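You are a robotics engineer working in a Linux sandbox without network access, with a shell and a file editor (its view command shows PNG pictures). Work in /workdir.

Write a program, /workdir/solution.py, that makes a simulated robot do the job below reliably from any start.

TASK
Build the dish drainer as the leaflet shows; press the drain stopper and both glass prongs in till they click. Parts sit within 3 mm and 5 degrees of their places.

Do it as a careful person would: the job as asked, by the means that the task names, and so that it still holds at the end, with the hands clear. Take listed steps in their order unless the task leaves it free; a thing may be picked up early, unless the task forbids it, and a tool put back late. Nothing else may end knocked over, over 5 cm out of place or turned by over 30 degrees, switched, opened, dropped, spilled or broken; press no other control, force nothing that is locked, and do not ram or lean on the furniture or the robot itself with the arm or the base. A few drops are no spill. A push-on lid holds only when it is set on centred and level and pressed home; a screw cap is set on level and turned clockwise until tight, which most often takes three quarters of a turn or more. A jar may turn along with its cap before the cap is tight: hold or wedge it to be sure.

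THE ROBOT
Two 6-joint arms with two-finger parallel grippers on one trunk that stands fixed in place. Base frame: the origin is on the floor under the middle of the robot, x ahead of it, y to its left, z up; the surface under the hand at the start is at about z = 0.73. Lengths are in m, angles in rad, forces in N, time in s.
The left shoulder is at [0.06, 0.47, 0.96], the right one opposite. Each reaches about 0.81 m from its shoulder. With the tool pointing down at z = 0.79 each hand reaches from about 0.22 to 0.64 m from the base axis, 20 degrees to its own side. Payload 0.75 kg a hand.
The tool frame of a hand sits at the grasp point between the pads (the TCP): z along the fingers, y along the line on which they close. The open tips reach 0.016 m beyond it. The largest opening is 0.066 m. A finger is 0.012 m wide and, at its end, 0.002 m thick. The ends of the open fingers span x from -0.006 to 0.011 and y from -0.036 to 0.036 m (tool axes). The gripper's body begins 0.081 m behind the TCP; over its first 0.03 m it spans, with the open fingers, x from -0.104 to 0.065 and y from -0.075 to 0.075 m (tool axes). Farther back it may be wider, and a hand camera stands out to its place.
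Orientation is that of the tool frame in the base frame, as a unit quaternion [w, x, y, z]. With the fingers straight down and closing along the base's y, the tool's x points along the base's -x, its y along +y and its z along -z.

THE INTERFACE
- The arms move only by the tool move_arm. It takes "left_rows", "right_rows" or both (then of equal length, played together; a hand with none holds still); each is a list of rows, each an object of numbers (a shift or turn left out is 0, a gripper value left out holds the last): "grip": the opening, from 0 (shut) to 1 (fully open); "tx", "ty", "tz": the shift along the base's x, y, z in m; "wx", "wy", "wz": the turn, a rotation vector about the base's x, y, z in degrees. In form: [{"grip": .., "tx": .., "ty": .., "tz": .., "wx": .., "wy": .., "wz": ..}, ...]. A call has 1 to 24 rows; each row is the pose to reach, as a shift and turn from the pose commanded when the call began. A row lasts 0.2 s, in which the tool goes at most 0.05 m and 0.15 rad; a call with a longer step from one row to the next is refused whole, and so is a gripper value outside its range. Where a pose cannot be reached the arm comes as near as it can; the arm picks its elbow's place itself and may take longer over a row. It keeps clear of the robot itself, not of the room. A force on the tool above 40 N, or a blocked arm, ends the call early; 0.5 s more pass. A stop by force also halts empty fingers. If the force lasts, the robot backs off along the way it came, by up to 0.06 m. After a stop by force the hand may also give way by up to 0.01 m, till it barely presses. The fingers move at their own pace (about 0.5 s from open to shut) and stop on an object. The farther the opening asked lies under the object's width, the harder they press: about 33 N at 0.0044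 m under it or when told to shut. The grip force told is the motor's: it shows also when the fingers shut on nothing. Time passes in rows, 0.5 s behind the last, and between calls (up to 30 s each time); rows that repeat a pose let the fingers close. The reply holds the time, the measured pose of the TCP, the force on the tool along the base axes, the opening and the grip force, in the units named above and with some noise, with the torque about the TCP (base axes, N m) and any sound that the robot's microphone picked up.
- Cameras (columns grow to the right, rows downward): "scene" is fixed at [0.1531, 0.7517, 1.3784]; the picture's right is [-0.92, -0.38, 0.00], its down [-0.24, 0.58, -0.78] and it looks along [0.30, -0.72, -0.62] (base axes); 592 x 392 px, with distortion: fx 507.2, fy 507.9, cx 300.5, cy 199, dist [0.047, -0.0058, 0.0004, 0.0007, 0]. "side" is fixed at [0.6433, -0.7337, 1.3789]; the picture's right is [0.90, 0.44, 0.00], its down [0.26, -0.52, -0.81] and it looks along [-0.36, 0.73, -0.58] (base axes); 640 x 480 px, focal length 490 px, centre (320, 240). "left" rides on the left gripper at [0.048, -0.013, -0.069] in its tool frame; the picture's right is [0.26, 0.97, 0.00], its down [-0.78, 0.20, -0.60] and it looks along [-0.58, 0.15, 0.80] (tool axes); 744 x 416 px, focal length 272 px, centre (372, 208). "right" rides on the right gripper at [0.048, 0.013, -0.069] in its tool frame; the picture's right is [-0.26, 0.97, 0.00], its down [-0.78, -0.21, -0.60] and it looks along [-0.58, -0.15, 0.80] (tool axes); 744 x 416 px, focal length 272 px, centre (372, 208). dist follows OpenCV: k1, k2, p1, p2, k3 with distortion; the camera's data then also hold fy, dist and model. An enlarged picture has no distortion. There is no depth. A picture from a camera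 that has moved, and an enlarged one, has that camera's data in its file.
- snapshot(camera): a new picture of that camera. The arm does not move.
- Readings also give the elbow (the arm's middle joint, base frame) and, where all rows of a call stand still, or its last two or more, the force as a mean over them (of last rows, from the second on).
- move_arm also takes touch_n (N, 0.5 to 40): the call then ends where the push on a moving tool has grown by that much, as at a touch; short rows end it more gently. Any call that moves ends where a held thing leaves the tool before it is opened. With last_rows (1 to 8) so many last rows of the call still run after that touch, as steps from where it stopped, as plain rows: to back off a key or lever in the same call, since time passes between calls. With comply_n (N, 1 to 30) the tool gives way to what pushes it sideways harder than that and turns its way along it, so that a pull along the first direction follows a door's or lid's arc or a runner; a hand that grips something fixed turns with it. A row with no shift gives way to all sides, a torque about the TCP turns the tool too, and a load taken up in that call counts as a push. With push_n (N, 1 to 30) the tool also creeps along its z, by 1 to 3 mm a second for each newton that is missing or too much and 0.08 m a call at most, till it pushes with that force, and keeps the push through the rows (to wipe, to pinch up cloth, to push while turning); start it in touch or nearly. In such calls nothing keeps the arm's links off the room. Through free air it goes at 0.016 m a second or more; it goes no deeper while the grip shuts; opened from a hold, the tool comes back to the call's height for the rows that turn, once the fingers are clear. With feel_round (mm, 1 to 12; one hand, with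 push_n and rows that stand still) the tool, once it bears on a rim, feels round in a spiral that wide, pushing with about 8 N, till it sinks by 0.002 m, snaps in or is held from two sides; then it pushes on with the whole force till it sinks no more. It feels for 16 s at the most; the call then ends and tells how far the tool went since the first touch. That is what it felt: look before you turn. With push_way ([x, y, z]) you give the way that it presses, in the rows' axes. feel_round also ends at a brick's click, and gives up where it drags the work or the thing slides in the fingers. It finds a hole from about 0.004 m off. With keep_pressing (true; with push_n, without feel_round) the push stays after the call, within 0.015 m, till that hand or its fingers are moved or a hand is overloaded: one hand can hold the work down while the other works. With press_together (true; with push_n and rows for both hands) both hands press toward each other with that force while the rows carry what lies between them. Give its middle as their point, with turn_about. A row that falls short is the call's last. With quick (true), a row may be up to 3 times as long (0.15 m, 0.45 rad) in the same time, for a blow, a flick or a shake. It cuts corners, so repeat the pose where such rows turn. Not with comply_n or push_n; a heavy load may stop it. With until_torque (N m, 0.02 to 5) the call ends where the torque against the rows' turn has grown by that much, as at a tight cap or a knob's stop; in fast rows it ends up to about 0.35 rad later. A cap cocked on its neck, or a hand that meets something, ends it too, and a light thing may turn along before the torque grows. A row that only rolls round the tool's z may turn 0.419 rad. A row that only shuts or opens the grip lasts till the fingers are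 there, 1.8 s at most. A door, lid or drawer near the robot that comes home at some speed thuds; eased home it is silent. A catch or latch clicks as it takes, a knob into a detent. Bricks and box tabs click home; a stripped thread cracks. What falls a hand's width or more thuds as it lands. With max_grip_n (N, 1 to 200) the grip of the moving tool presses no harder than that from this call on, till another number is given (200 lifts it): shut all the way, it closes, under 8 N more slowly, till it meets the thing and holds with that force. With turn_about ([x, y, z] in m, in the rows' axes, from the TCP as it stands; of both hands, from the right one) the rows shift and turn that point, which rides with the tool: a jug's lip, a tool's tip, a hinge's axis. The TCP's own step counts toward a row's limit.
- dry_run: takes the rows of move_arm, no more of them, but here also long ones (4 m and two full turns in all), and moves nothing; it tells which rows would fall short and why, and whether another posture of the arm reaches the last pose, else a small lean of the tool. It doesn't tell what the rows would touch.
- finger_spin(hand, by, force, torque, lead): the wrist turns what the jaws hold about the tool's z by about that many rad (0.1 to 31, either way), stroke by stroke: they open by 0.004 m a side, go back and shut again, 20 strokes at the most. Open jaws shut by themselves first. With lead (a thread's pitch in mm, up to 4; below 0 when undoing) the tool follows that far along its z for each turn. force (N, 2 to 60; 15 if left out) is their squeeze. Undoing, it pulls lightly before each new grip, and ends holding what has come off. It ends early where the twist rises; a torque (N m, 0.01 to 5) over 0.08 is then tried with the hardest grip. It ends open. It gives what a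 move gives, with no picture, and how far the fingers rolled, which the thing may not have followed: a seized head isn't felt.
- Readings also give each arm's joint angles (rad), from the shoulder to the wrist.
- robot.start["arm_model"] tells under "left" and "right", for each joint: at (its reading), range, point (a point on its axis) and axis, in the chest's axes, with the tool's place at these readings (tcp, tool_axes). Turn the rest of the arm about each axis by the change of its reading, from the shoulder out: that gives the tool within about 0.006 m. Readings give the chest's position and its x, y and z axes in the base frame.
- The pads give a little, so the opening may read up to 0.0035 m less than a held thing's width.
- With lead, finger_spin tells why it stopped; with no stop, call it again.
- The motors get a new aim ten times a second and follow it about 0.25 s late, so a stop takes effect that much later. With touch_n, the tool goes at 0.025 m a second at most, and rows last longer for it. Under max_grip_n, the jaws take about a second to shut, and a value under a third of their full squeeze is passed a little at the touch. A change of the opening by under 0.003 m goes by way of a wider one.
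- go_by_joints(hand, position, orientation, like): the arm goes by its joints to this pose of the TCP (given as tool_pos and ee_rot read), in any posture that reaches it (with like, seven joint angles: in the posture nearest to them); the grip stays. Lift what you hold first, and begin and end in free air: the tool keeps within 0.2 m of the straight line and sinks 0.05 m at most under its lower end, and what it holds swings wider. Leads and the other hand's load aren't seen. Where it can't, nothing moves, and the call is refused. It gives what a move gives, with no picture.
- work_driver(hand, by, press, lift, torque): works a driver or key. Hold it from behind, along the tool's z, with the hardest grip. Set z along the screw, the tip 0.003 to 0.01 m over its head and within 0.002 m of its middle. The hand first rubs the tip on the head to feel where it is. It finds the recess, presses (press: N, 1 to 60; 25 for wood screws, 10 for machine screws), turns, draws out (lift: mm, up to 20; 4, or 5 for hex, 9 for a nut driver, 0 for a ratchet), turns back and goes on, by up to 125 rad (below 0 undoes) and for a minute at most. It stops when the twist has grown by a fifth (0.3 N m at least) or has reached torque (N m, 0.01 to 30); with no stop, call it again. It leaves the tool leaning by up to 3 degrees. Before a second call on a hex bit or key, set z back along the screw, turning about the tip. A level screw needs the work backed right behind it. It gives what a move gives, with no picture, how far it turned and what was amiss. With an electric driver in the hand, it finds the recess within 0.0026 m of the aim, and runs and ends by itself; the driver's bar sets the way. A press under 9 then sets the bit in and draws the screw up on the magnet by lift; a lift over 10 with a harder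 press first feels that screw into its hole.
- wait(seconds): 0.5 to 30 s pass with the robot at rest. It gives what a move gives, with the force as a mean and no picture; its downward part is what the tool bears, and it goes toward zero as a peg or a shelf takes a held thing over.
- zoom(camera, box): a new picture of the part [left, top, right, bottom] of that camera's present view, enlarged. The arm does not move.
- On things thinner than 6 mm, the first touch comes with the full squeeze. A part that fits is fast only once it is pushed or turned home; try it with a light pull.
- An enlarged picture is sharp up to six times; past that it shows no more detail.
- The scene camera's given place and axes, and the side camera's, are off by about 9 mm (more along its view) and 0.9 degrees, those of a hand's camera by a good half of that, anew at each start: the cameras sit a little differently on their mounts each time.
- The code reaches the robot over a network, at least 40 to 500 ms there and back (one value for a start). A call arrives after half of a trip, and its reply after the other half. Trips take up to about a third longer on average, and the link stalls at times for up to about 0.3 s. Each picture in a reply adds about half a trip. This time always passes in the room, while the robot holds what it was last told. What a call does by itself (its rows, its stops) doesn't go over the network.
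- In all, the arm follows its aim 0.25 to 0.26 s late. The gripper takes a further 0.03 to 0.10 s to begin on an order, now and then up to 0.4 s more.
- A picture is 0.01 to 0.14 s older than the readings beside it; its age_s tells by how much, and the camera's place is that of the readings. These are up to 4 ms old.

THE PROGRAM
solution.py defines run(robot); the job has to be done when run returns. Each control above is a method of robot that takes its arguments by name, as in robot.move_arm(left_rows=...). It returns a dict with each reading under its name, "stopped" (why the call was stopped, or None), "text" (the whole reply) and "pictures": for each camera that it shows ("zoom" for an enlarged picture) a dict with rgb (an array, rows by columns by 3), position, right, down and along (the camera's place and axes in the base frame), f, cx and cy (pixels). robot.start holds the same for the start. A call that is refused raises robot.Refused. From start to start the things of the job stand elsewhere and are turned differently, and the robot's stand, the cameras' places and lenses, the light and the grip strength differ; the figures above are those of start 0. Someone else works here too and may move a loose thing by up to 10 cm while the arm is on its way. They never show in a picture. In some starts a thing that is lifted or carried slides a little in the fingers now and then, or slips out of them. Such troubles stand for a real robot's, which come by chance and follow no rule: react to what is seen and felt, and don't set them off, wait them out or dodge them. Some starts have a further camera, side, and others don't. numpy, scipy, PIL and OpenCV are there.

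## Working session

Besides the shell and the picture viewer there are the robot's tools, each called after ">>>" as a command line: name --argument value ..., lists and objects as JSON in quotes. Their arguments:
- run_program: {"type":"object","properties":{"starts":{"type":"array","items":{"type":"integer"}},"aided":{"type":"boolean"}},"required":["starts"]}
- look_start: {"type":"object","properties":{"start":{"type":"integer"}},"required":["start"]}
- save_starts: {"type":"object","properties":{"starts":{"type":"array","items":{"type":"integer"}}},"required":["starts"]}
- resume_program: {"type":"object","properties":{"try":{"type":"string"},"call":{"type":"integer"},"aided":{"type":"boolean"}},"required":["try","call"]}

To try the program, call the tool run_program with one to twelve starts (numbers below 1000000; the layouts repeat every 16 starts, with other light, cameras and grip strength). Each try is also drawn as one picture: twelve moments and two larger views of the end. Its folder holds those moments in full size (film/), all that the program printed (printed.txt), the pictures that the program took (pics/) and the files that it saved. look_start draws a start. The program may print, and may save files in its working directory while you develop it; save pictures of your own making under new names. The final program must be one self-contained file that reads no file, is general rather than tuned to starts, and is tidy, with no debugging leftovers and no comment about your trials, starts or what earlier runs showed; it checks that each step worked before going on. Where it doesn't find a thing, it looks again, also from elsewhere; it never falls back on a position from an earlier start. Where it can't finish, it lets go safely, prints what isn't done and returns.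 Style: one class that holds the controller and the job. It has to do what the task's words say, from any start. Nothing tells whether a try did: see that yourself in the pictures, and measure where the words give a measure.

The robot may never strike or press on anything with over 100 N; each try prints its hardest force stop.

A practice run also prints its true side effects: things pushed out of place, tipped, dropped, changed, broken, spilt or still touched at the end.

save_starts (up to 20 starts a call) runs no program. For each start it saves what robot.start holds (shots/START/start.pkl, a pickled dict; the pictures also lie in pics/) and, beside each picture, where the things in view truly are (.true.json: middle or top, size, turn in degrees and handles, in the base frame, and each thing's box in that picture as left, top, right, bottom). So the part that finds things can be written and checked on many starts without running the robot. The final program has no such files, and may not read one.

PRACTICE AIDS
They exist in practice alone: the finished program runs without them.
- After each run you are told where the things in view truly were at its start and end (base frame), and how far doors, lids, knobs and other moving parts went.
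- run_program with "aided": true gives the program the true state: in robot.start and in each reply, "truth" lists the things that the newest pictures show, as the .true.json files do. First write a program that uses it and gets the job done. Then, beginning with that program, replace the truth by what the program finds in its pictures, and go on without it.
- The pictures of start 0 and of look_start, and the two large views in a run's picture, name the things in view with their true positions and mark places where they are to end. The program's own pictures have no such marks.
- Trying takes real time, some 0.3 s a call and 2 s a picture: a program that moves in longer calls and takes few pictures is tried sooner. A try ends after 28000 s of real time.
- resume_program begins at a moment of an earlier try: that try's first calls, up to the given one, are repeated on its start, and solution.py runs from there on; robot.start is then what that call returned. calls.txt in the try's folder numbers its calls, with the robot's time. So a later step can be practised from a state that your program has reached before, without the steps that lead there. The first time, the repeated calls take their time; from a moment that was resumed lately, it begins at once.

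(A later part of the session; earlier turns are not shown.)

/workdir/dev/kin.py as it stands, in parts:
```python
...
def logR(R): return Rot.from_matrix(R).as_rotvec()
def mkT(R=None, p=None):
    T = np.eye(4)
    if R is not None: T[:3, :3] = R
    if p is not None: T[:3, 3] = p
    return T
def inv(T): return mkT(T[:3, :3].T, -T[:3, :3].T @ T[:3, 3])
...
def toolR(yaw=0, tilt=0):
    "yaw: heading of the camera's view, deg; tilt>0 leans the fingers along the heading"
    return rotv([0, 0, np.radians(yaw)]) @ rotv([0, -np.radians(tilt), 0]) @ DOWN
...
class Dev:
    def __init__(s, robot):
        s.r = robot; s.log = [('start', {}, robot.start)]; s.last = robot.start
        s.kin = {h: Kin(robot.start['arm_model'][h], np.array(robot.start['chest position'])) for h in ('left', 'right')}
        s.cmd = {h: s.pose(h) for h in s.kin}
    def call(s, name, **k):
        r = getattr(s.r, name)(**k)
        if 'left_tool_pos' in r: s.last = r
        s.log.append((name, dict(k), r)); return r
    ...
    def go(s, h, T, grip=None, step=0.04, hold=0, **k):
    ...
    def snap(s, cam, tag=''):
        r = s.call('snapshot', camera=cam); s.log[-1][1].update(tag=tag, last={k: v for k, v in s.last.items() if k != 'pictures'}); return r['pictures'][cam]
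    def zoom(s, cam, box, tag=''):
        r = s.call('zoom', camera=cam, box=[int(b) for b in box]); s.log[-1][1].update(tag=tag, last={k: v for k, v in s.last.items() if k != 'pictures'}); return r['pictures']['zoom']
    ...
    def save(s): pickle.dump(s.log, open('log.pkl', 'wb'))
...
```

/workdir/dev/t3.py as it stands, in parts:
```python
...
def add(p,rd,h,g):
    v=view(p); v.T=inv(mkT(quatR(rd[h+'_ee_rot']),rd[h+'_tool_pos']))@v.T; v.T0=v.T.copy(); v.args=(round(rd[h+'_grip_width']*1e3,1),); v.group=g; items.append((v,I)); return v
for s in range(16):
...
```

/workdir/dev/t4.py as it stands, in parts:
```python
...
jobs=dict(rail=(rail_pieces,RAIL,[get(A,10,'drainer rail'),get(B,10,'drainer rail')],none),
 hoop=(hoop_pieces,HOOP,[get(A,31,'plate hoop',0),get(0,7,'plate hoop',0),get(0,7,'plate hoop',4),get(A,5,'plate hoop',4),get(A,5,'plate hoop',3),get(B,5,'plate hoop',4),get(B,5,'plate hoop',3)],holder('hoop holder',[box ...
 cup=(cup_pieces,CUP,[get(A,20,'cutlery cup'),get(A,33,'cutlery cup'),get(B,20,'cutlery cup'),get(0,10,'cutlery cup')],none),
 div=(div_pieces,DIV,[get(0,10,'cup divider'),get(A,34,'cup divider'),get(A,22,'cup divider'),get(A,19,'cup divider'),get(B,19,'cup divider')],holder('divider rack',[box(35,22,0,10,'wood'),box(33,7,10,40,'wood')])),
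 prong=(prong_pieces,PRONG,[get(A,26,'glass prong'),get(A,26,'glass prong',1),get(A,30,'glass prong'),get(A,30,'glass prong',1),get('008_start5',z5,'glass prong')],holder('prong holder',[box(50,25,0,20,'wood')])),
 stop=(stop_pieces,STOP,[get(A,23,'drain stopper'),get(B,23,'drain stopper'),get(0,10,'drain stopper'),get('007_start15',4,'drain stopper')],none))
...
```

View /workdir/tmp/a.png

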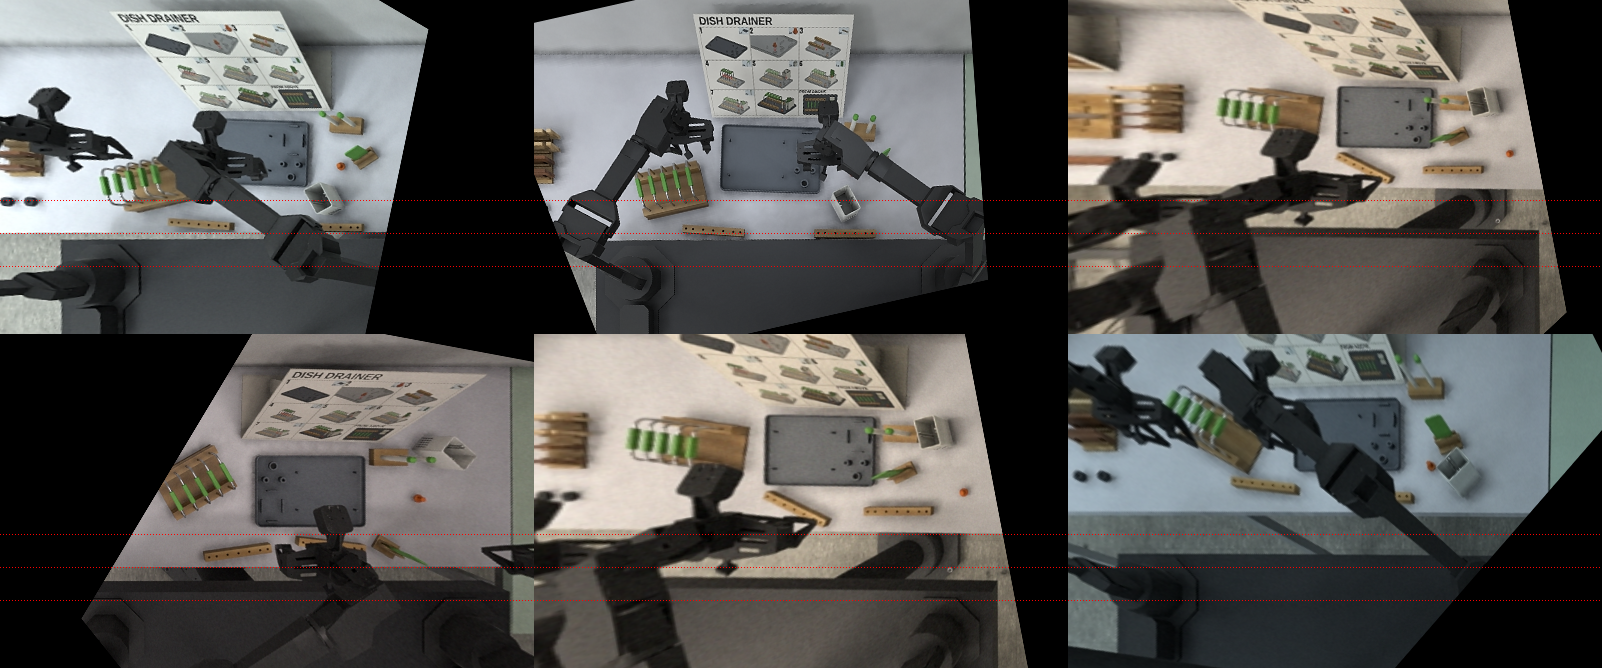

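```bash
cd /workdir; mkdir -p src; cat > src/a_geo.py <<'EOF'
"""Builds the dish drainer: stopper, two rails, five hoops, cup, divider, two prongs.

Every part has a small mesh model. The models' edges are fitted to the pictures of the hand
cameras, and one Kalman filter tracks the parts together with the errors of the arms and the
camera mounts. One hand carries a part while the other looks on from the side. The base is slid
over the table where a seat lies out of reach.
"""
from itertools import product
from types import SimpleNamespace as Record

import cv2
import numpy as np
from scipy.spatial.transform import Rotation

MM = 1e-3
DEG = np.pi / 180
TABLE = 0.73


# ---------------------------------------------------------------- rigid motions

def rot(vector):
    return cv2.Rodrigues(np.array(vector, float))[0]


def rotvec(R):
    return Rotation.from_matrix(R).as_rotvec()


def frame(p=(0, 0, 0), R=None):
    T = np.eye(4)
    T[:3, 3] = p
    if R is not None:
        T[:3, :3] = R
    return T


def flat(x=0.0, y=0.0, z=0.0, yaw=0.0):
    return frame((x, y, z), rot((0, 0, yaw)))


def inverse(T):
    return frame(-T[:3, :3].T @ T[:3, 3], T[:3, :3].T)


def carry(T, points):
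    """Points (n, 3) under one pose or under a stack of poses."""
    return np.asarray(points) @ np.swapaxes(T[..., :3, :3], -1, -2) + T[..., None, :3, 3]


def raised(T, height):
    T = T.copy()
    T[..., 2, 3] += height
    return T


def gap(A, B):
    """Shift and turn, in base axes, that take pose A to pose B."""
    return np.r_[B[:3, 3] - A[:3, 3], rotvec(B[:3, :3] @ A[:3, :3].T)]


def moved(T, step):
    return frame(T[:3, 3] + step[:3], rot(step[3:]) @ T[:3, :3])


def yaw_of(T):
    return np.arctan2(T[1, 0], T[0, 0])


def adjoint(T):
    """Takes a small motion in T's axes to the same motion about the base origin."""
    R = T[:3, :3]
    return np.block([[R, np.cross(T[:3, 3], R.T).T], [np.zeros((3, 3)), R]])


def norm(v):
    return np.linalg.norm(v, axis=-1)


def attitude(heading, tilt, lean=0.0):
    """Tool axes, from degrees: fingers down, tilted toward the heading, leant to the side."""
    return (rot((0, 0, heading * DEG)) @ rot((lean * DEG, 0, 0)) @ rot((0, -tilt * DEG, 0))
            @ np.diag([-1.0, 1, -1]))


# ---------------------------------------------------------------- the arm

UPPER_ARM = np.array([0.0595, 0, 0.3])
FOREARM = 0.3
HAND = 0.1998
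OPENING = 0.066
PAD = np.array([3, 0, 9]) * MM
FRICTION_PLAY = np.array([2.5, 20, 6, 4, 6, 4]) * 1e-3


def forward(shoulder, q):
    """Tool pose, joint axes and joint places; every roll counts about its link's +z."""
    links = ((0, 0, 0), UPPER_ARM, (0, 0, FOREARM), (0, 0, 0), (0, 0, 0), (0, 0, HAND))
    R, p, axes, places = np.eye(3), shoulder, [], []
    for angle, axis, link in zip(q, np.eye(3)[[2, 1, 1, 2, 1, 2]], links):
        axes.append(R @ axis)
        places.append(p)
        R = R @ rot(axis * angle)
        p = p + R @ link
    return frame(p, R), np.array(axes), np.array(places)


def wrist_of(T):
    return T[..., :3, 3] - HAND * T[..., :3, 2]


def joints_for(shoulder, T):
    """Elbow-up joint angles for one tool pose or a stack of them."""
    w = wrist_of(T) - shoulder
    upper, crook = norm(UPPER_ARM), np.arctan2(UPPER_ARM[0], UPPER_ARM[2])
    bend = np.arccos(np.clip((norm(w) ** 2 - upper ** 2 - FOREARM ** 2) / (2 * upper * FOREARM), -1, 1))
    waist = np.arctan2(w[..., 1], w[..., 0])
    lift = (np.arctan2(norm(w[..., :2]), w[..., 2])
            - np.arctan2(FOREARM * np.sin(bend), upper + FOREARM * np.cos(bend)))
    forearm = Rotation.from_euler('ZY', np.stack([waist, lift + bend], -1)).as_matrix()
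    R = np.swapaxes(forearm, -1, -2) @ T[..., :3, :3]
    return np.stack([waist, lift - crook, bend + crook, np.arctan2(R[..., 1, 2], R[..., 0, 2]),
                     np.arccos(np.clip(R[..., 2, 2], -1, 1)), np.arctan2(R[..., 2, 1], -R[..., 2, 0])], -1)


def hand_balls(opening, side):
    """Balls (x, y, z, radius) in tool axes that cover the fingers, the gripper and its cameras."""
    half = opening / MM / 2
    finger = [(0, 1, 14.5, 1.5), (7, 1, 14.5, 1.5), (-2, 4, 5, 3), (8, 4, 5, 3), (-5, 8, -8, 6), (8, 8, -8, 6),
              (-9, 12, -25, 9), (8, 12, -25, 9), (-13, 16, -47, 12), (16, 16, -47, 12), (-10, 18, -70, 13),
              (8, 18, -70, 13)]
    balls = [(x, s * (half + y), z, r) for x, y, z, r in finger for s in (-1, 1)]
    balls += [(x, y, -98, 19) for x in (-12, 12) for y in (-58, -29, 0, 29, 58)]
    balls += [(52, -15 * side, -73, 17), (-84, 0, -114, 35), (-45, 0, -130, 24)]
    balls += [(0, 0, z, 36) for z in (-140, -170, -200)]
    return np.array(balls) * MM


def box_distance(points, box):
    T, half = box
    d = np.abs((points - T[:3, 3]) @ T[:3, :3]) - half
    return norm(np.maximum(d, 0)) + np.minimum(d.max(-1), 0)


# ---------------------------------------------------------------- part models, in mm

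# Red, green, blue, and whether the brightness depends too much on the light to be relied on.
PAINT = dict(table=(175, 175, 180, 0), tray=(92, 100, 112, 0), floor=(76, 83, 93, 0), hole=(22, 20, 20, 0),
             wood=(165, 130, 85, 0), green=(90, 155, 62, 0), orange=(200, 100, 42, 0), white=(205, 207, 202, 1),
             inner=(120, 122, 117, 0), steel=(170, 170, 170, 1), finger=(0, 0, 0, 0))


def skin(rings, paints, at=(0, 0, 0)):
    """Triangles between successive rings. A paint marked '~' gives no edges worth fitting."""
    count, n = rings.shape[:2]
    i, j = np.meshgrid(np.arange(count - 1), np.arange(n), indexing='ij')
    a, b = i * n + j, i * n + (j + 1) % n
    faces = np.stack([a, b, b + n, a, b + n, a + n], -1).reshape(-1, 3)
    paints = [paints] * (count - 1) if isinstance(paints, str) else paints
    return rings.reshape(-1, 3) + at, faces, np.repeat(paints, 2 * n)


def lathe(profile, paints, at=(0, 0, 0), half=None, n=6):
    """Sweeps a profile of (radius, z) round an axis or a rectangle; a radius of None closes it."""
    if half is None:
        angle = np.arange(4 * n) * np.pi / 2 / n
        core, out = 0, np.c_[np.cos(angle), np.sin(angle)]
    else:
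        corners = np.array([[1, 1], [-1, 1], [-1, -1], [1, -1]])
        angle = (np.arange(4)[:, None] + np.linspace(0, 1, n + 1)).ravel() * np.pi / 2
        core, out = np.repeat(corners * half, n + 1, 0), np.c_[np.cos(angle), np.sin(angle)] if n else corners
    rings = [np.c_[0 * out if r is None else core + r * out, np.full(len(out), z)] for r, z in profile]
    return skin(np.array(rings, float), paints, at)


def block(half_x, half_y, bottom, top, paints, at=(0, 0, 0)):
    return lathe([(None, bottom), (0, bottom), (0, top), (None, top)], paints, at, (half_x, half_y), 0)


def turned(piece, vector, at):
    return piece[0] @ rot(vector).T + at, piece[1], piece[2]


def slab(half_x, half_y, half_z, corner, edge, height):
    """A green block with rounded corners in its x-z outline and rounded edges at its y faces."""
    end = [(corner - edge * (1 - np.cos(a)), half_y - edge * (1 - np.sin(a))) for a in np.radians([0, 30, 60, 88])]
    end.append((None, half_y))
    piece = lathe([(r, -z) for r, z in end[::-1]] + end, 'green', half=(half_x - corner, half_z - corner), n=3)
    return turned(piece, (np.pi / 2, 0, 0), (0, 0, height))


def bead(outer, inner, top, r):
    """Profile of a wall's rounded top."""
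    angles = np.radians([0, 30, 60, 90])
    return ([(outer - r + r * np.cos(a), top - r + r * np.sin(a)) for a in angles]
            + [(inner + r - r * np.sin(a), top - r + r * np.cos(a)) for a in angles])


def mesh(pieces):
    starts = np.cumsum([0] + [len(p[0]) for p in pieces])
    V = np.vstack([p[0] for p in pieces]) * MM
    F = np.vstack([p[1] + s for p, s in zip(pieces, starts)])
    N = np.cross(V[F[:, 1]] - V[F[:, 0]], V[F[:, 2]] - V[F[:, 0]])
    real = norm(N) > 1e-12
    F, N, marked = F[real], N[real] / norm(N[real])[:, None], np.concatenate([p[2] for p in pieces])[real]
    paint = np.char.lstrip(marked, '~')
    sides = {}
    for face, corners in enumerate(F.tolist()):
        for a, b in zip(corners, corners[1:] + corners[:1]):
            sides.setdefault((min(a, b), max(a, b)), []).append(face)
    edges, pairs = map(np.array, zip(*[(e, f) for e, f in sides.items() if len(f) == 2]))
    fold = (N[pairs[:, 0]] * N[pairs[:, 1]]).sum(1)
    sharp = (fold < 0.78) | (paint[pairs[:, 0]] != paint[pairs[:, 1]])
    keep = (sharp | (fold < 0.9999)) & (paint == marked)[pairs].all(1)
    return Record(V=V, F=F, N=N, paint=paint, colour=np.array([PAINT[p] for p in paint], float),
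                  edges=edges[keep], pairs=pairs[keep], sharp=sharp[keep],
                  middle=(V.max(0) + V.min(0)) / 2, half=(V.max(0) - V.min(0)) / 2,
                  corners=np.array(list(product(*zip(V.min(0), V.max(0))))))


DRAIN = (110, -74)
RAILS = [(-46, -55), (-46, 55)]
CUP = (113, 44)
SOCKETS = [(85, -34), (135, -34)]
HOOP_HOLES = [-64, -32, 0, 32, 64]


def base_mesh():
    pieces = [lathe([(None, 0), (11, 0)] + bead(11, 8, 20, 1.3) + [(8, 8), (None, 8)],
                    ['~tray'] + ['tray'] * 4 + ['~tray'] * 5 + ['~floor'], half=(148.5, 93.5), n=4)]
    for (x, y), end in product(RAILS, (-86, 86)):
        pieces.append(lathe([(None, 8), (3, 8), (3, 20.5), (1.5, 22), (None, 22)], 'tray', (x + end, y, 0), n=4))
    for place, outer, inner, top in [(s, 8.9, 4.2, 24) for s in SOCKETS] + [(DRAIN, 12.45, 8.3, 17)]:
        profile = [(None, 8), (outer, 8), (outer, top), (inner + 1, top), (inner, top - 0.7), (inner, 8.1), (None, 8.1)]
        pieces.append(lathe(profile, ['tray'] * 4 + ['hole', '~hole'], (*place, 0)))
    for quarter in range(4):
        d, length = ((28.8, 20), (42.8, 16))[quarter % 2]
        cut = [(d, 8), (d + 4, 8), (d + 4, 18.5), (d + 1.6, 18.5), (d, 16.3)]
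        core = [np.mean(cut, 0)] * 5
        rings = [[(x, y, z) for x, z in c] for c, y in ((core, length), (cut, length), (cut, -length), (core, -length))]
        pieces.append(turned(skin(np.array(rings), 'tray'), (0, 0, quarter * np.pi / 2), (*CUP, 0)))
    return mesh(pieces)


def rail_mesh():
    holes = [lathe([(3.61, 22.02), (3.6, 22.02), (None, 22.02)], ['wood', 'hole'], (x, 0, 0), n=4)
             for x in [-86, 86] + HOOP_HOLES]
    return mesh([block(98, 12, 0, 22, 'wood')] + holes)


def hoop_mesh():
    leg = [(55, 0, 0, 0), (55, 0, 0, 1.8), (55, 1.5, 0, 3), (55, 40, 0, 3)]
    leg += [(37 + 18 * np.cos(a), 77 + 18 * np.sin(a), a, 3) for a in np.linspace(0, np.pi / 2, 6)]
    wire = leg + [(-y, z, np.pi - a, r) for y, z, a, r in leg[::-1]]
    u = np.arange(12) * np.pi / 6
    rings = [np.c_[r * np.cos(u), y + r * np.sin(u) * np.cos(a), z + r * np.sin(u) * np.sin(a)] for y, z, a, r in wire]
    return mesh([skin(np.array(rings), 'steel'), slab(6, 28, 7, 2.5, 2.5, 95)])


def cup_mesh():
    pieces = [lathe([(None, 0), (6, 0)] + bead(6, 3.5, 90, 0.8) + [(3.5, 3), (None, 3)],
                    ['white'] * 8 + ['inner', 'inner', '~inner'], half=(22, 36), n=4)]
    pieces += [block(3, 1.5, 3, 85, ['~inner', 'inner', 'white'], (x, y, 0)) for x in (-22.5, 22.5) for y in (-4, 4)]
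    return mesh(pieces)


def prong_mesh():
    profile = [(None, 0), (3, 0), (4, 1), (4, 14), (7, 14), (7, 99), (8, 99), (8, 110), (4, 114), (None, 114)]
    return mesh([lathe(profile, ['white'] * 5 + ['green'] * 4)])


def stopper_mesh():
    profile = [(None, 0), (7, 0), (8, 1), (8, 7), (12.5, 7), (12.5, 10.2), (7, 10.2), (7, 25), (5, 27), (None, 27)]
    return mesh([lathe(profile, 'orange')])


def finger_mesh(opening):
    # Sections along a finger: z, front edge, back edge, thickness. The fingers toe in by 6 degrees.
    cuts = [(16, 8.6, -1.5, 1.25), (-11.8, 14.1, -11.4, 10.8), (-29.8, 17.75, -17.95, 16.7), (-40.8, 20.1, -22, 19.6),
            (-45.8, 27.3, -23.9, 18.6), (-51.8, 27.5, -26, 19), (-58.8, 25, -26, 19), (-80, 20, -22, 19)]
    rings = []
    for z, front, back, thick in cuts:
        y = opening / MM / 2 + 0.1025 * max(14.2 - z, 0)
        rings.append([(front, y, z), (back, y, z), (back, y + thick, z), (front, y + thick, z)])
    rings = np.array([[np.mean(rings[0], 0)] * 4] + rings + [[np.mean(rings[-1], 0)] * 4])
    paints = ['finger'] * 5 + ['~finger'] * 4
    return mesh([skin(rings, paints), skin(rings[:, ::-1] * [1, -1, 1], paints)])


def all_meshes():
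    bars = [block(98, 12, 6, 44, 'wood', (0, y, 0)) for y in (-55, 55)]
    cheeks = [block(32, 2.5, 10, 40, 'wood', (0, y, 0)) for y in (-5, 5)]
    return {'base': base_mesh(), 'stopper': stopper_mesh(), 'rail': rail_mesh(), 'hoop': hoop_mesh(),
            'cup': cup_mesh(), 'divider': mesh([slab(24.5, 2, 52.5, 8, 0.8, 52.5)]), 'prong': prong_mesh(),
            'hoop holder': mesh([block(100, 70, 0, 6, 'wood')] + bars),
            'divider rack': mesh([block(35, 22, 0, 10, 'wood')] + cheeks),
            'prong holder': mesh([block(50, 25, 0, 20, 'wood')])}


# What each holder carries, and where.
STOCK = {'hoop holder': [('hoop', (38 * k, 0, 8)) for k in range(-2, 3)],
         'divider rack': [('divider', (0, 0, 10))],
         'prong holder': [('prong', (x, 0, 6)) for x in (-26, 26)]}


EOF
cat > src/b_vis.py <<'EOF'
# ---------------------------------------------------------------- pictures

def camera_pose(picture):
    u, _, v = np.linalg.svd(np.array([picture['right'], picture['down'], picture['along']]).T)
    return frame(picture['position'], u @ v)


def project(view, X):
    return view.centre + view.f * X[..., :2] / np.maximum(X[..., 2:], 1e-4)


def outside(V, low, high):
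    """One bit for each side of a viewing pyramid that a point lies beyond."""
    return np.c_[V[:, :2] < low * V[:, 2:], V[:, :2] > high * V[:, 2:]] @ [1, 2, 4, 8]


def facing(view, scene, up, uv):
    """The scene's faces that turn toward the camera near the pixels uv, with their expected colours."""
    low, high = (uv.min(0) - 8 - view.centre) / view.f, (uv.max(0) + 8 - view.centre) / view.f
    corners, colours = [np.zeros((0, 3, 3))], []
    for model, M in scene:
        if np.bitwise_and.reduce(outside(carry(M, model.corners), low, high)):
            continue
        V, N = carry(M, model.V), model.N @ M[:3, :3].T
        keep = ((N * V[model.F[:, 0]]).sum(1) < 0) & (np.bitwise_and.reduce(outside(V, low, high)[model.F], 1) == 0)
        colour = model.colour[keep]
        colour[:, :3] *= 0.62 + 0.38 * np.maximum(N[keep] @ up, -0.3)[:, None]
        corners.append(V[model.F[keep]])
        colours.append(colour)
    tri = np.concatenate(corners)
    planes = np.cross(tri, np.roll(tri, -1, 1))
    pixels, behind = project(view, tri), (tri[:, :, 2] < MM).any(1)[:, None]
    return Record(planes=planes, volume=(planes[:, 0] * tri[:, 2]).sum(1), colour=np.vstack(colours + [PAINT['table']]),
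                  low=np.where(behind, -1e4, pixels.min(1)).T.astype('f4', order='C'),
                  high=np.where(behind, 1e4, pixels.max(1)).T.astype('f4', order='C'))


def cast(view, faces, uv):
    """Expected colour and depth at the pixels uv."""
    u, v = uv.T.astype('f4')[:, :, None]
    i, j = np.nonzero((u >= faces.low[0]) & (u <= faces.high[0]) & (v >= faces.low[1]) & (v <= faces.high[1]))
    rays = np.c_[(uv - view.centre) / view.f, np.ones(len(uv))]
    sides = np.einsum('ikj,ij->ik', faces.planes[j], rays[i])
    hit = (sides <= 0).all(1)
    i, j = i[hit], j[hit]
    z = faces.volume[j] / np.minimum(sides[hit].sum(1), -1e-18)
    order = np.argsort(-z)
    face, depth = np.full(len(uv), -1), np.full(len(uv), 9.0)
    face[i[order]], depth[i[order]] = j[order], z[order]
    return faces.colour[face], depth


def contour(view, model, M, scene, up, aside=1.5, most=450):
    """Visible edge points of a model at pose M in camera axes, or None where too few show."""
    V = carry(M, model.V)
    front = (((model.N @ M[:3, :3].T) * V[model.F[:, 0]]).sum(1) < 0)[model.pairs]
    code = outside(V, -view.centre / view.f, (view.size - view.centre) / view.f)[model.edges]
    edges = model.edges[((front[:, 0] != front[:, 1]) | (model.sharp & front[:, 0])) & (code[:, 0] & code[:, 1] == 0)]
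    A, D = V[edges[:, 0]], V[edges[:, 1]] - V[edges[:, 0]]
    length = np.r_[0, np.cumsum(view.f * norm(np.cross(D, A)) / norm(A + D / 2) ** 2)]
    s = np.arange(1, length[-1], np.clip(length[-1] / 300, 1.5, 4))
    k = np.searchsorted(length, s) - 1
    X, D = A[k] + ((s - length[k]) / np.diff(length)[k])[:, None] * D[k], D[k]
    uv = project(view, X)
    keep = np.flatnonzero((X[:, 2] > 0.01) & (uv > 3).all(1) & (uv < view.size - 4).all(1))
    if len(keep) < 12:
        return None
    keep = keep[np.linspace(0, len(keep) - 1, min(most, len(keep))).astype(int)]
    faces = facing(view, scene, up, uv[keep])
    keep = keep[cast(view, faces, uv[keep])[1] > X[keep, 2] - 0.6 * MM]
    X, uv, normal = X[keep], uv[keep], np.cross(X[keep], D[keep])[:, :2]
    normal /= norm(normal)[:, None]
    a, b = cast(view, faces, uv + aside * normal)[0], cast(view, faces, uv - aside * normal)[0]
    contrast = np.log((a[:, :3] + 10) / (b[:, :3] + 10))
    light = contrast.mean(1, keepdims=True)
    either = (a[:, 3] != b[:, 3]) & (np.abs(light[:, 0]) < 0.5) & (norm(contrast - light) < 0.2)
    keep = either | (norm(contrast) > 0.12)
    if keep.sum() < 12:
        return None
    tint = np.where(either[:, None], 1.0, light + 4 * (contrast - light))[keep]
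    X, normal = X[keep], normal[keep]
    slope = np.c_[normal, -(normal * X[:, :2]).sum(1) / X[:, 2]] * (view.f / X[:, 2:]) @ M[:3, :3]
    return Record(uv=uv[keep], normal=normal, tint=tint / norm(tint)[:, None], either=either[keep], depth=X[:, 2],
                  J=np.c_[slope, np.cross(carry(inverse(M), X), slope)])


def edges_across(view, points, reach):
    """Offsets and merits of the strongest edges of the expected colouring across each contour point."""
    pitch = max(1.0, reach / 18)
    image = view.image if pitch < 1.3 else cv2.GaussianBlur(view.image, (0, 0), 0.45 * pitch)
    s = np.arange(-int(reach / pitch) - 3, int(reach / pitch) + 4) * pitch
    line = points.uv[:, None] + s[:, None] * points.normal[:, None]
    along = (points.normal[:, ::-1] * [pitch, -pitch])[:, None]
    P = np.mean([cv2.remap(image, (line + k * along).astype('f4'), None, cv2.INTER_LINEAR,
                           borderMode=cv2.BORDER_REPLICATE) for k in (-1.5, 0, 1.5)], 0)
    G = P[:, 3:-1] - P[:, 1:-3] + 0.4 * (P[:, 4:] - P[:, :-4])
    R = (G / ((P[:, 4:] + P[:, :-4]) / 2 + 10) * points.tint[:, None]).sum(2)
    R[points.either] = np.abs(R[points.either])
    tops = np.where((R[:, 1:-1] >= R[:, :-2]) & (R[:, 1:-1] > R[:, 2:]), R[:, 1:-1], 0)
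    i, j = np.arange(len(R))[:, None], np.argsort(-tops, 1)[:, :4]
    before, peak, after = ((G[i, j + k] * G[i, j + 1]).sum(2) for k in range(3))
    fine = np.clip(0.5 * (after - before) / np.maximum(2 * peak - before - after, 1e-3), -1, 1)
    height = np.maximum(tops[i, j], 0)
    merit = height ** 2 / (height ** 2 + 0.13 ** 2) * np.sqrt(height / (height[:, :1] + 1e-6))
    return s[j + 3] + fine * pitch, merit


def match(offsets, merit, expected, width):
    """For each contour point, the edge offset near the expected one and the trust in it."""
    share = merit * np.exp(-0.5 * ((offsets - expected[:, None]) / width[:, None]) ** 2)
    total = share.sum(1) + 1e-9
    return (share * offsets).sum(1) / total, (share * merit).sum(1) / (total + 0.1)


# Paints that mark a thing from afar, with the layer of colour_layers that shows them.
LAYER = dict(wood=0, green=1, orange=2, tray=3, floor=3, inner=3)
CELL = 0.004
GRID = np.stack(np.meshgrid(np.arange(0.12, 0.85, CELL), np.arange(-0.68, 0.68, CELL), indexing='ij'), -1)


def colour_layers(view, hidden):
    """How wooden, green, orange and dark grey each pixel is, judged against the table, and if it shows."""
    L = np.log(cv2.GaussianBlur(view.image, (0, 0), 0.8) + 6)
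    shown = L[~hidden][::7]
    grey = shown[np.ptp(shown, axis=1) < 0.4]
    grey = grey if len(grey) > 100 else shown
    L = L - np.median(grey[grey.mean(1) >= np.percentile(grey.mean(1), 60)], 0)
    red, yellow = L[..., 0] - L[..., 1], L[..., 1] - L[..., 2]

    def above(value, low, high):
        return np.clip((value - low) / (high - low), 0, 1)

    layers = [above(yellow, 0.15, 0.28) * above(red, 0.03, 0.12) * above(-red, -0.52, -0.42),
              above(yellow, 0.2, 0.4) * above(-red, 0.15, 0.3),
              above(yellow, 0.2, 0.4) * above(red, 0.42, 0.55),
              above(-L.mean(2), 0.1, 0.6) * above(-yellow, -0.3, -0.18), np.ones_like(red)]
    return (np.stack(layers, -1) * ~hidden[..., None]).astype('f4')


def footprint_score(layer, triangles):
    """At each cell, how well a layer fills the triangles' outline and leaves a band round it empty."""
    reach = int(np.abs(triangles).max() / CELL) + 6
    inside = np.zeros((2 * reach + 1,) * 2, np.uint8)
    for corners in np.round((triangles[..., ::-1] / CELL + reach) * 16).astype(np.int32):
        cv2.fillConvexPoly(inside, corners, 1, shift=4)
    band = cv2.dilate(inside, np.ones((9, 9))) - cv2.dilate(inside, np.ones((3, 3)))
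    kernel = (inside / inside.sum() - band / band.sum()).astype('f4')
    return cv2.filter2D(layer, -1, kernel, borderType=cv2.BORDER_CONSTANT)


EOF
cat > src/c_est.py <<'EOF'
class DrainerBuilder:
    """The controller of both arms and the job."""

    # Standard deviations: joint zeros and sag; what they leave unexplained at a posture; camera mount.
    JOINT_SD = np.r_[np.array([0.7, 0.8, 1, 1.5, 2, 2.5]) * DEG, 0.03, 0.05, 0.15, 0.15]
    DRIFT_SD = np.r_[[1.2 * MM] * 3, [0.3 * DEG] * 3]
    MOUNT_SD = np.r_[3.5 * MM, 3.5 * MM, 7 * MM, [0.4 * DEG] * 3]

    def __init__(self, robot):
        self.robot = robot
        self.random = np.random.default_rng(0)
        self.meshes = all_meshes()
        self.x, self.P = np.zeros(0), np.zeros((0, 0))
        self.view_slots = [self.new_slot(np.zeros(6)) for _ in range(16)]
        self.table = Record(parent=None, rel=flat(z=TABLE), slot=self.new_slot([0, 0, 2 * MM, 0, 0, 0]))
        self.things, self.fixtures = [], []
        self.base = self.leaflet = None
        self.heard = ''
        self.arms = [self.new_arm('left', 1), self.new_arm('right', -1)]
        self.take_readings(robot.start)
        for arm in self.arms:
            arm.command = arm.q.copy()
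            arm.mount = inverse(arm.read) @ camera_pose(robot.start['pictures'][arm.name])

    # ------------------------------------------------------------ what is where

    def new_slot(self, sd):
        """Adds unknowns to the filter."""
        slot = slice(len(self.x), len(self.x) + len(sd))
        self.x, self.P = np.pad(self.x, (0, len(sd))), np.pad(self.P, (0, len(sd)))
        self.loosen(slot, sd)
        return slot

    def loosen(self, slot, sd, keep=1.0):
        """Keeps a share of what the filter knows in a slot and adds new uncertainty."""
        self.x[slot] *= keep
        self.P[slot] *= keep
        self.P[:, slot] *= keep
        self.P[slot, slot] += np.diag(np.square(sd))

    def new_arm(self, name, side):
        shoulder = np.add(self.robot.start['arm_model'][name]['point'][1], self.robot.start['chest position'])
        return Record(name=name, side=side, shoulder=shoulder, q=None, play=np.zeros(6), held=None,
                      joint_slot=self.new_slot(self.JOINT_SD), drift_slot=self.new_slot(self.DRIFT_SD),
                      mount_slot=self.new_slot(self.MOUNT_SD))

    def new_thing(self, kind):
        thing = Record(kind=kind, mesh=self.meshes[kind], parent=None, rel=np.eye(4), seat=None,
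                       slot=self.new_slot(np.zeros(6)))
        self.things.append(thing)
        for part, place in STOCK.get(kind, []):
            along = 3 * MM if part == 'divider' else MM
            self.put(self.new_thing(part), thing, frame(np.array(place) * MM), [along, MM, 0.5 * MM] + [DEG] * 3)
        return thing

    def other(self, arm):
        return self.arms[arm is self.arms[0]]

    def take_readings(self, reply):
        for arm in self.arms:
            w, *xyz = reply[arm.name + '_ee_rot']
            arm.read = frame(reply[arm.name + '_tool_pos'], Rotation.from_quat([*xyz, w]).as_matrix())
            arm.opening = reply[arm.name + '_grip_width']
            arm.force = np.array(reply[arm.name + '_force'])
            q = joints_for(arm.shoulder, arm.read)
            if arm.q is not None:
                keep = np.exp(-norm((q - arm.q) * [1, 1, 1, 0.5, 0.5, 0.3]) / 1.5)
                self.loosen(arm.drift_slot, self.DRIFT_SD * np.sqrt(1 - keep ** 2), keep)
            arm.q = q
        self.heard += str(reply.get('heard', ''))

    def tool_chain(self, arm, q):
        """The true tool pose at the joint readings q, and how it moves with the filter's unknowns."""
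        T, axes, places = forward(arm.shoulder, q)
        weight_at = (T[:3, 3] + places[3]) / 2
        torque = (axes * np.cross(weight_at - places, [0, 0, -1])).sum(1)
        bending = np.c_[np.eye(6), np.diag(torque)[:, 1:5]]
        G = np.zeros((6, len(self.x)))
        G[:, arm.joint_slot] = np.c_[np.cross(places, axes), axes].T @ bending
        T = forward(arm.shoulder, q + bending @ self.x[arm.joint_slot])[0]
        return self.link(T, G, arm.drift_slot)

    def link(self, T, G, slot):
        T = T @ frame(self.x[slot][:3], rot(self.x[slot][3:]))
        G[:, slot] = adjoint(T)
        return T, G

    def chain(self, body, view=None):
        """Pose of a thing or a tool (as it was in a view), and how it moves with the filter's unknowns."""
        if body is None:
            return np.eye(4), np.zeros((6, len(self.x)))
        if view is not None and body is view.arm:
            return self.link(*self.tool_chain(body, view.q), view.slot)
        if hasattr(body, 'shoulder'):
            return self.tool_chain(body, body.q)
        T, G = self.chain(body.parent, view)
        return self.link(T @ body.rel, G, body.slot) if body.slot else (T @ body.rel, G)

    def pose(self, body, view=None):
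        return self.chain(body, view)[0]

    def put(self, thing, parent, rel, sd):
        """Gives a thing a new place, forgetting the old one."""
        thing.parent, thing.rel = parent, rel
        self.loosen(thing.slot, sd, keep=0)

    def hand_over(self, thing, parent, sd):
        """Lets a thing ride on another body from now on, staying where it is."""
        (T, G), (Tp, Gp) = self.chain(thing), self.chain(parent)
        A = np.eye(len(self.x))
        A[thing.slot] = adjoint(inverse(T)) @ (G - Gp)
        self.P = A @ self.P @ A.T
        self.x[thing.slot] = 0
        thing.parent, thing.rel = parent, inverse(Tp) @ T
        self.loosen(thing.slot, sd)

    def slide_sd(self, T, shift, turn):
        """Uncertainty, in its own axes, of a thing that can slide and spin on a level surface."""
        up = np.abs(T[2, :3])
        return np.r_[0.05 * MM + shift * np.sqrt(np.maximum(1 - up ** 2, 0)), 0.02 * DEG + turn * up]

    def family(self, thing):
        return [thing] + [t for child in self.things if child.parent is thing for t in self.family(child)]

    def located(self):
        roots = [t for t in self.things if t.parent is self.table or hasattr(t.parent, 'shoulder')]
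        return [t for root in roots for t in self.family(root)]

    # ------------------------------------------------------------ seeing

    def new_view(self, arm, picture, blur=1.0):
        slot = self.view_slots.pop(0)
        self.view_slots.append(slot)
        self.loosen(slot, blur * np.r_[[0.15 * MM] * 3, [0.05 * DEG] * 3], keep=0)
        return Record(arm=arm, slot=slot, q=joints_for(arm.shoulder, camera_pose(picture) @ inverse(arm.mount)),
                      camera=Record(parent=arm, rel=arm.mount, slot=arm.mount_slot),
                      fingers=Record(kind='fingers', mesh=finger_mesh(arm.opening), parent=arm, rel=np.eye(4), slot=None),
                      image=picture['rgb'].astype('f4'), size=np.array(picture['rgb'].shape[1::-1]), f=picture['f'],
                      centre=np.array([picture['cx'], picture['cy']]) - 0.5, layers=None)

    def snapshot(self, arm, blur=1.0):
        return self.new_view(arm, self.robot.snapshot(camera=arm.name)['pictures'][arm.name], blur)

    def close_up(self, arm, points):
        """An enlarged picture that takes in the given points."""
        lens = self.robot.start['pictures'][arm.name]
        X = carry(inverse(self.pose(Record(parent=arm, rel=arm.mount, slot=arm.mount_slot))), points)
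        uv = project(Record(f=lens['f'], centre=np.array([lens['cx'], lens['cy']])), X)
        size = np.array(lens['rgb'].shape[1::-1])
        half = size * np.clip(((np.ptp(uv, axis=0) + 16) / size).max(), 0.2, 1) / 2
        if half[0] > 0.42 * size[0]:
            return self.snapshot(arm)
        middle = np.clip((uv.min(0) + uv.max(0)) / 2, half, size - half)
        box = [int(v) for v in np.r_[middle - half, middle + half]]
        return self.new_view(arm, self.robot.zoom(camera=arm.name, box=box)['pictures']['zoom'])

    def scene(self, view):
        """All models with their poses in a view's camera axes, and the way up in those axes."""
        W = inverse(self.pose(view.camera, view))
        scene = [(t.mesh, W @ self.pose(t, view)) for t in self.located() + [view.fingers]]
        far = self.other(view.arm)
        if far.held:
            scene.append((finger_mesh(far.opening), W @ self.pose(far)))
        return scene, W[:3, 2]

    def fit(self, view, thing, need=0.45):
        """Fits a thing's edges in a view and, if enough of them are there, tells the filter.

        Returns the share of the edge points that were found, and their number.
        """
        prior, support, count, shrink = self.x.copy(), 0.0, 0, 1.0
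        for _ in range(4):
            (C, Gc), (T, G) = self.chain(view.camera, view), self.chain(thing, view)
            H = adjoint(inverse(T)) @ (G - Gc)
            S = H @ self.P @ H.T + 1e-12 * np.eye(6)
            points = contour(view, thing.mesh, inverse(C) @ T, *self.scene(view))
            if points is None:
                self.x = prior
                return 0.0, count
            J, mean, stiffness = points.J, H @ (prior - self.x), np.linalg.inv(S)
            spread = np.minimum(np.sqrt(((J @ S) * J).sum(1)), 30) * shrink
            noise = np.hypot(0.6, 0.12 * MM * view.f / points.depth)
            offsets, merit = edges_across(view, points, 4 + 3 * np.percentile(spread, 80))
            step = np.zeros(6)
            if shrink == 1 and spread.mean() > 1.5:
                step = self.best_guess(J, S, offsets, merit, np.hypot(0.3 * spread, 1))
            for scale in (0.6, 0.45, 0.3, 0.2, 0.15, 0.1, 0.07):
                width = np.hypot(scale * spread, 1.2 * noise)
                found, trust = match(offsets, merit, J @ step, width)
                weight = trust / width ** 2 * min(0.3, 50 / len(J))
                information = (J.T * weight) @ J
                step = np.linalg.solve(information + stiffness, J.T @ (weight * found) + stiffness @ mean)
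            gain = self.P @ H.T @ stiffness
            self.x = prior + gain @ (step - mean)
            support, count = np.average(trust, weights=np.where(points.either, 0.3, 1)), len(J)
            if spread.mean() < 2.5 and np.abs(J @ step).mean() < 1.5:
                break
            shrink *= 0.3
        if support < need:
            self.x = prior
        else:
            self.P = self.P - gain @ (S - np.linalg.inv(information + stiffness)) @ gain.T
            self.P = (self.P + self.P.T) / 2
        return support, count

    def best_guess(self, J, S, offsets, merit, width):
        """Of many likely small motions of a model, the one that lays most of its contour on edges."""
        few = slice(None, None, max(1, len(J) // 70))
        root = np.linalg.cholesky(S)
        draws = np.vstack([np.zeros(6), 1.2 * self.random.normal(size=(700, 6))])
        for _ in range(3):
            miss = (offsets[few] - (draws @ (J[few] @ root).T)[:, :, None]) / width[few, None]
            score = (merit[few] / (1 + 0.5 * miss ** 2)).max(2).mean(1) - 0.002 * (draws ** 2).sum(1)
            best = draws[np.argsort(-score)[:8]]
            draws = np.vstack([best, np.repeat(best, 30, 0) + 0.3 * self.random.normal(size=(240, 6))])
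        return root @ best[0]

    def fit_all(self, views, things, need=0.45):
        """Fits things in views; returns the share of all their edge points that were found."""
        results = np.array([self.fit(view, thing, need) for thing in things for view in views])
        return results.prod(1).sum() / max(results[:, 1].sum(), 25)

    def layers_at(self, views, height):
        """The views' colour layers laid on a level plane."""
        total = 0
        for view in views:
            W = inverse(self.pose(view.camera, view))
            if view.layers is None:
                hidden = np.zeros(view.image.shape[:2], np.uint8)
                model = view.fingers.mesh
                corners = project(view, carry(W @ self.pose(view.fingers, view), model.V))[model.F]
                for triangle in np.clip(corners, -5000, 5000).astype(np.int32):
                    cv2.fillConvexPoly(hidden, triangle, 1)
                view.layers = colour_layers(view, cv2.dilate(hidden, np.ones((9, 9))) > 0)
            X = carry(W, np.dstack([GRID, np.full(GRID.shape[:2], TABLE + height)]))
            total = total + cv2.remap(view.layers, project(view, X).astype('f4'), None, cv2.INTER_LINEAR)
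        return total[..., :4] / np.maximum(total[..., 4:], 0.7)

    def candidates(self, thing, views, rest, near):
        """Poses on the table, best first, at which the colours suit a thing that lies as in rest."""
        self.put(thing, self.table, rest, np.zeros(6))
        patches = {}
        for member in self.family(thing):
            corners = carry(inverse(self.pose(self.table)) @ self.pose(member), member.mesh.V)[member.mesh.F]
            for paint in set(member.mesh.paint) & set(LAYER):
                patches.setdefault(LAYER[paint], []).extend(corners[member.mesh.paint == paint])
        thing.parent = None
        yaws = np.arange(0, 360, 5 if thing.mesh.half.max() > 0.06 else 12) * DEG
        scores = np.zeros((len(yaws),) + GRID.shape[:2], 'f4')
        for index, patch in patches.items():
            patch = np.array(patch)
            layer = self.layers_at(views, patch[..., 2].max() - 5 * MM)[..., index].copy()
            area = np.cross(patch[:, 1] - patch[:, 0], patch[:, 2] - patch[:, 0])[:, 2]
            patch = patch[area > 0.02 * area.max()]
            for k, yaw in enumerate(yaws):
                scores[k] += footprint_score(layer, carry(flat(yaw=yaw), patch)[..., :2]) / len(patches)
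        best = scores.max(0)
        if near is not None:
            best[norm(GRID - near[0][:2]) > near[1]] = 0
        for known in self.located():
            if known.parent is self.table:
                T, half = self.box(known)
                best[box_distance(np.dstack([GRID, np.full(best.shape, T[2, 3])]), (T, half)) < 8 * MM] = 0
        found = []
        while len(found) < 4 and best.max() > max(0.08, 0.5 * found[0][0] if found else 0):
            cell = np.unravel_index(best.argmax(), best.shape)
            found.append((best[cell], flat(*GRID[cell], 0, yaws[scores[(slice(None), *cell)].argmax()]) @ rest))
            best[norm(GRID - GRID[cell]) < 0.7 * thing.mesh.half.max() + 0.01] = 0
        return found

    def find(self, thing, views, near=None):
        """Searches views for a thing on the table, anywhere or within near = (point, radius)."""
        guesses = self.candidates(thing, views, np.eye(4), near)
        if thing.kind == 'base':
            guesses = [(score, rel @ flat(yaw=turn)) for score, rel in guesses[:2] for turn in (0, np.pi)]
        before, trials = (self.x, self.P), []
        for score, rel in guesses:
            self.x, self.P = before[0].copy(), before[1].copy()
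            self.put(thing, self.table, rel, self.slide_sd(rel, 5 * MM, min(4 * MM / thing.mesh.half.max(), 8 * DEG)))
            support = self.fit_all(self.clearest(views, thing), self.family(thing))
            trials.append((support + 0.3 * score, support, rel, self.x, self.P))
        trials = [t for t in trials if t[1] > 0.5]
        if trials:
            thing.rel, self.x, self.P = max(trials, key=lambda t: t[0])[2:]
        else:
            thing.parent, (self.x, self.P) = None, before
        return bool(trials)

    def clearest(self, views, thing, most=3):
        """The views that show most of a thing."""
        shown = []
        for view in views:
            M = inverse(self.pose(view.camera, view)) @ self.pose(thing, view)
            points = contour(view, thing.mesh, M, *self.scene(view))
            if points is not None:
                shown.append((len(points.uv), view))
        return [view for _, view in sorted(shown, key=lambda s: -s[0])[:most]]

    def box(self, thing):
        return self.pose(thing) @ frame(thing.mesh.middle), thing.mesh.half

EOF
cat > dev/e5.py <<'EOF'
def run(robot):
    d = Dev(robot); st = robot.start
    def both(P, yaw, tilt):
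        T = {h: mkT(toolR(s * yaw, tilt), [P[0], s * P[1], P[2]]) for h, s in (('left', 1), ('right', -1))}
        D = {h: np.r_[T[h][:3, 3] - d.cmd[h][:3, 3], np.degrees(logR(T[h][:3, :3] @ d.cmd[h][:3, :3].T))] for h in T}
        n = int(np.ceil(max(max(np.linalg.norm(v[:3]) / .045, np.linalg.norm(v[3:]) / 7) for v in D.values())))
        d.call('move_arm', **{h + '_rows': [dict(zip(('tx', 'ty', 'tz', 'wx', 'wy', 'wz'), map(float, D[h] * min(i, n) / n))) for i in range(1, n + 3)] for h in T})
        d.cmd = T
    try:
        for x, y, tilt in ((.32, .2, -20), (.38, .26, -10), (.44, .2, 0), (.5, .28, 10)):
            both((x, y, 1.07), 10, tilt)
            d.snap('left', 'survey'); d.snap('right', 'survey')
        if abs(st['left_tool_pos'][1] - 0.2758) < .003:
            for yaw in (0, 90):
              d.go('right', mkT(toolR(yaw, 0), [0.3, -0.15, 0.95]))
              for x in (0.15, 0.2, 0.22, 0.24, 0.26, 0.28, 0.3):
                r = d.call('dry_run', right_rows=[dict(tx=x - .3)] + [dict(tx=x - .3, tz=-0.01 * k) for k in range(1, 22)])
                print(yaw, x, r['text'][:150])
    finally:
        d.save()
EOF
cat dev/kin.py dev/e5.py > solution.py
```

```text
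(no output)
```

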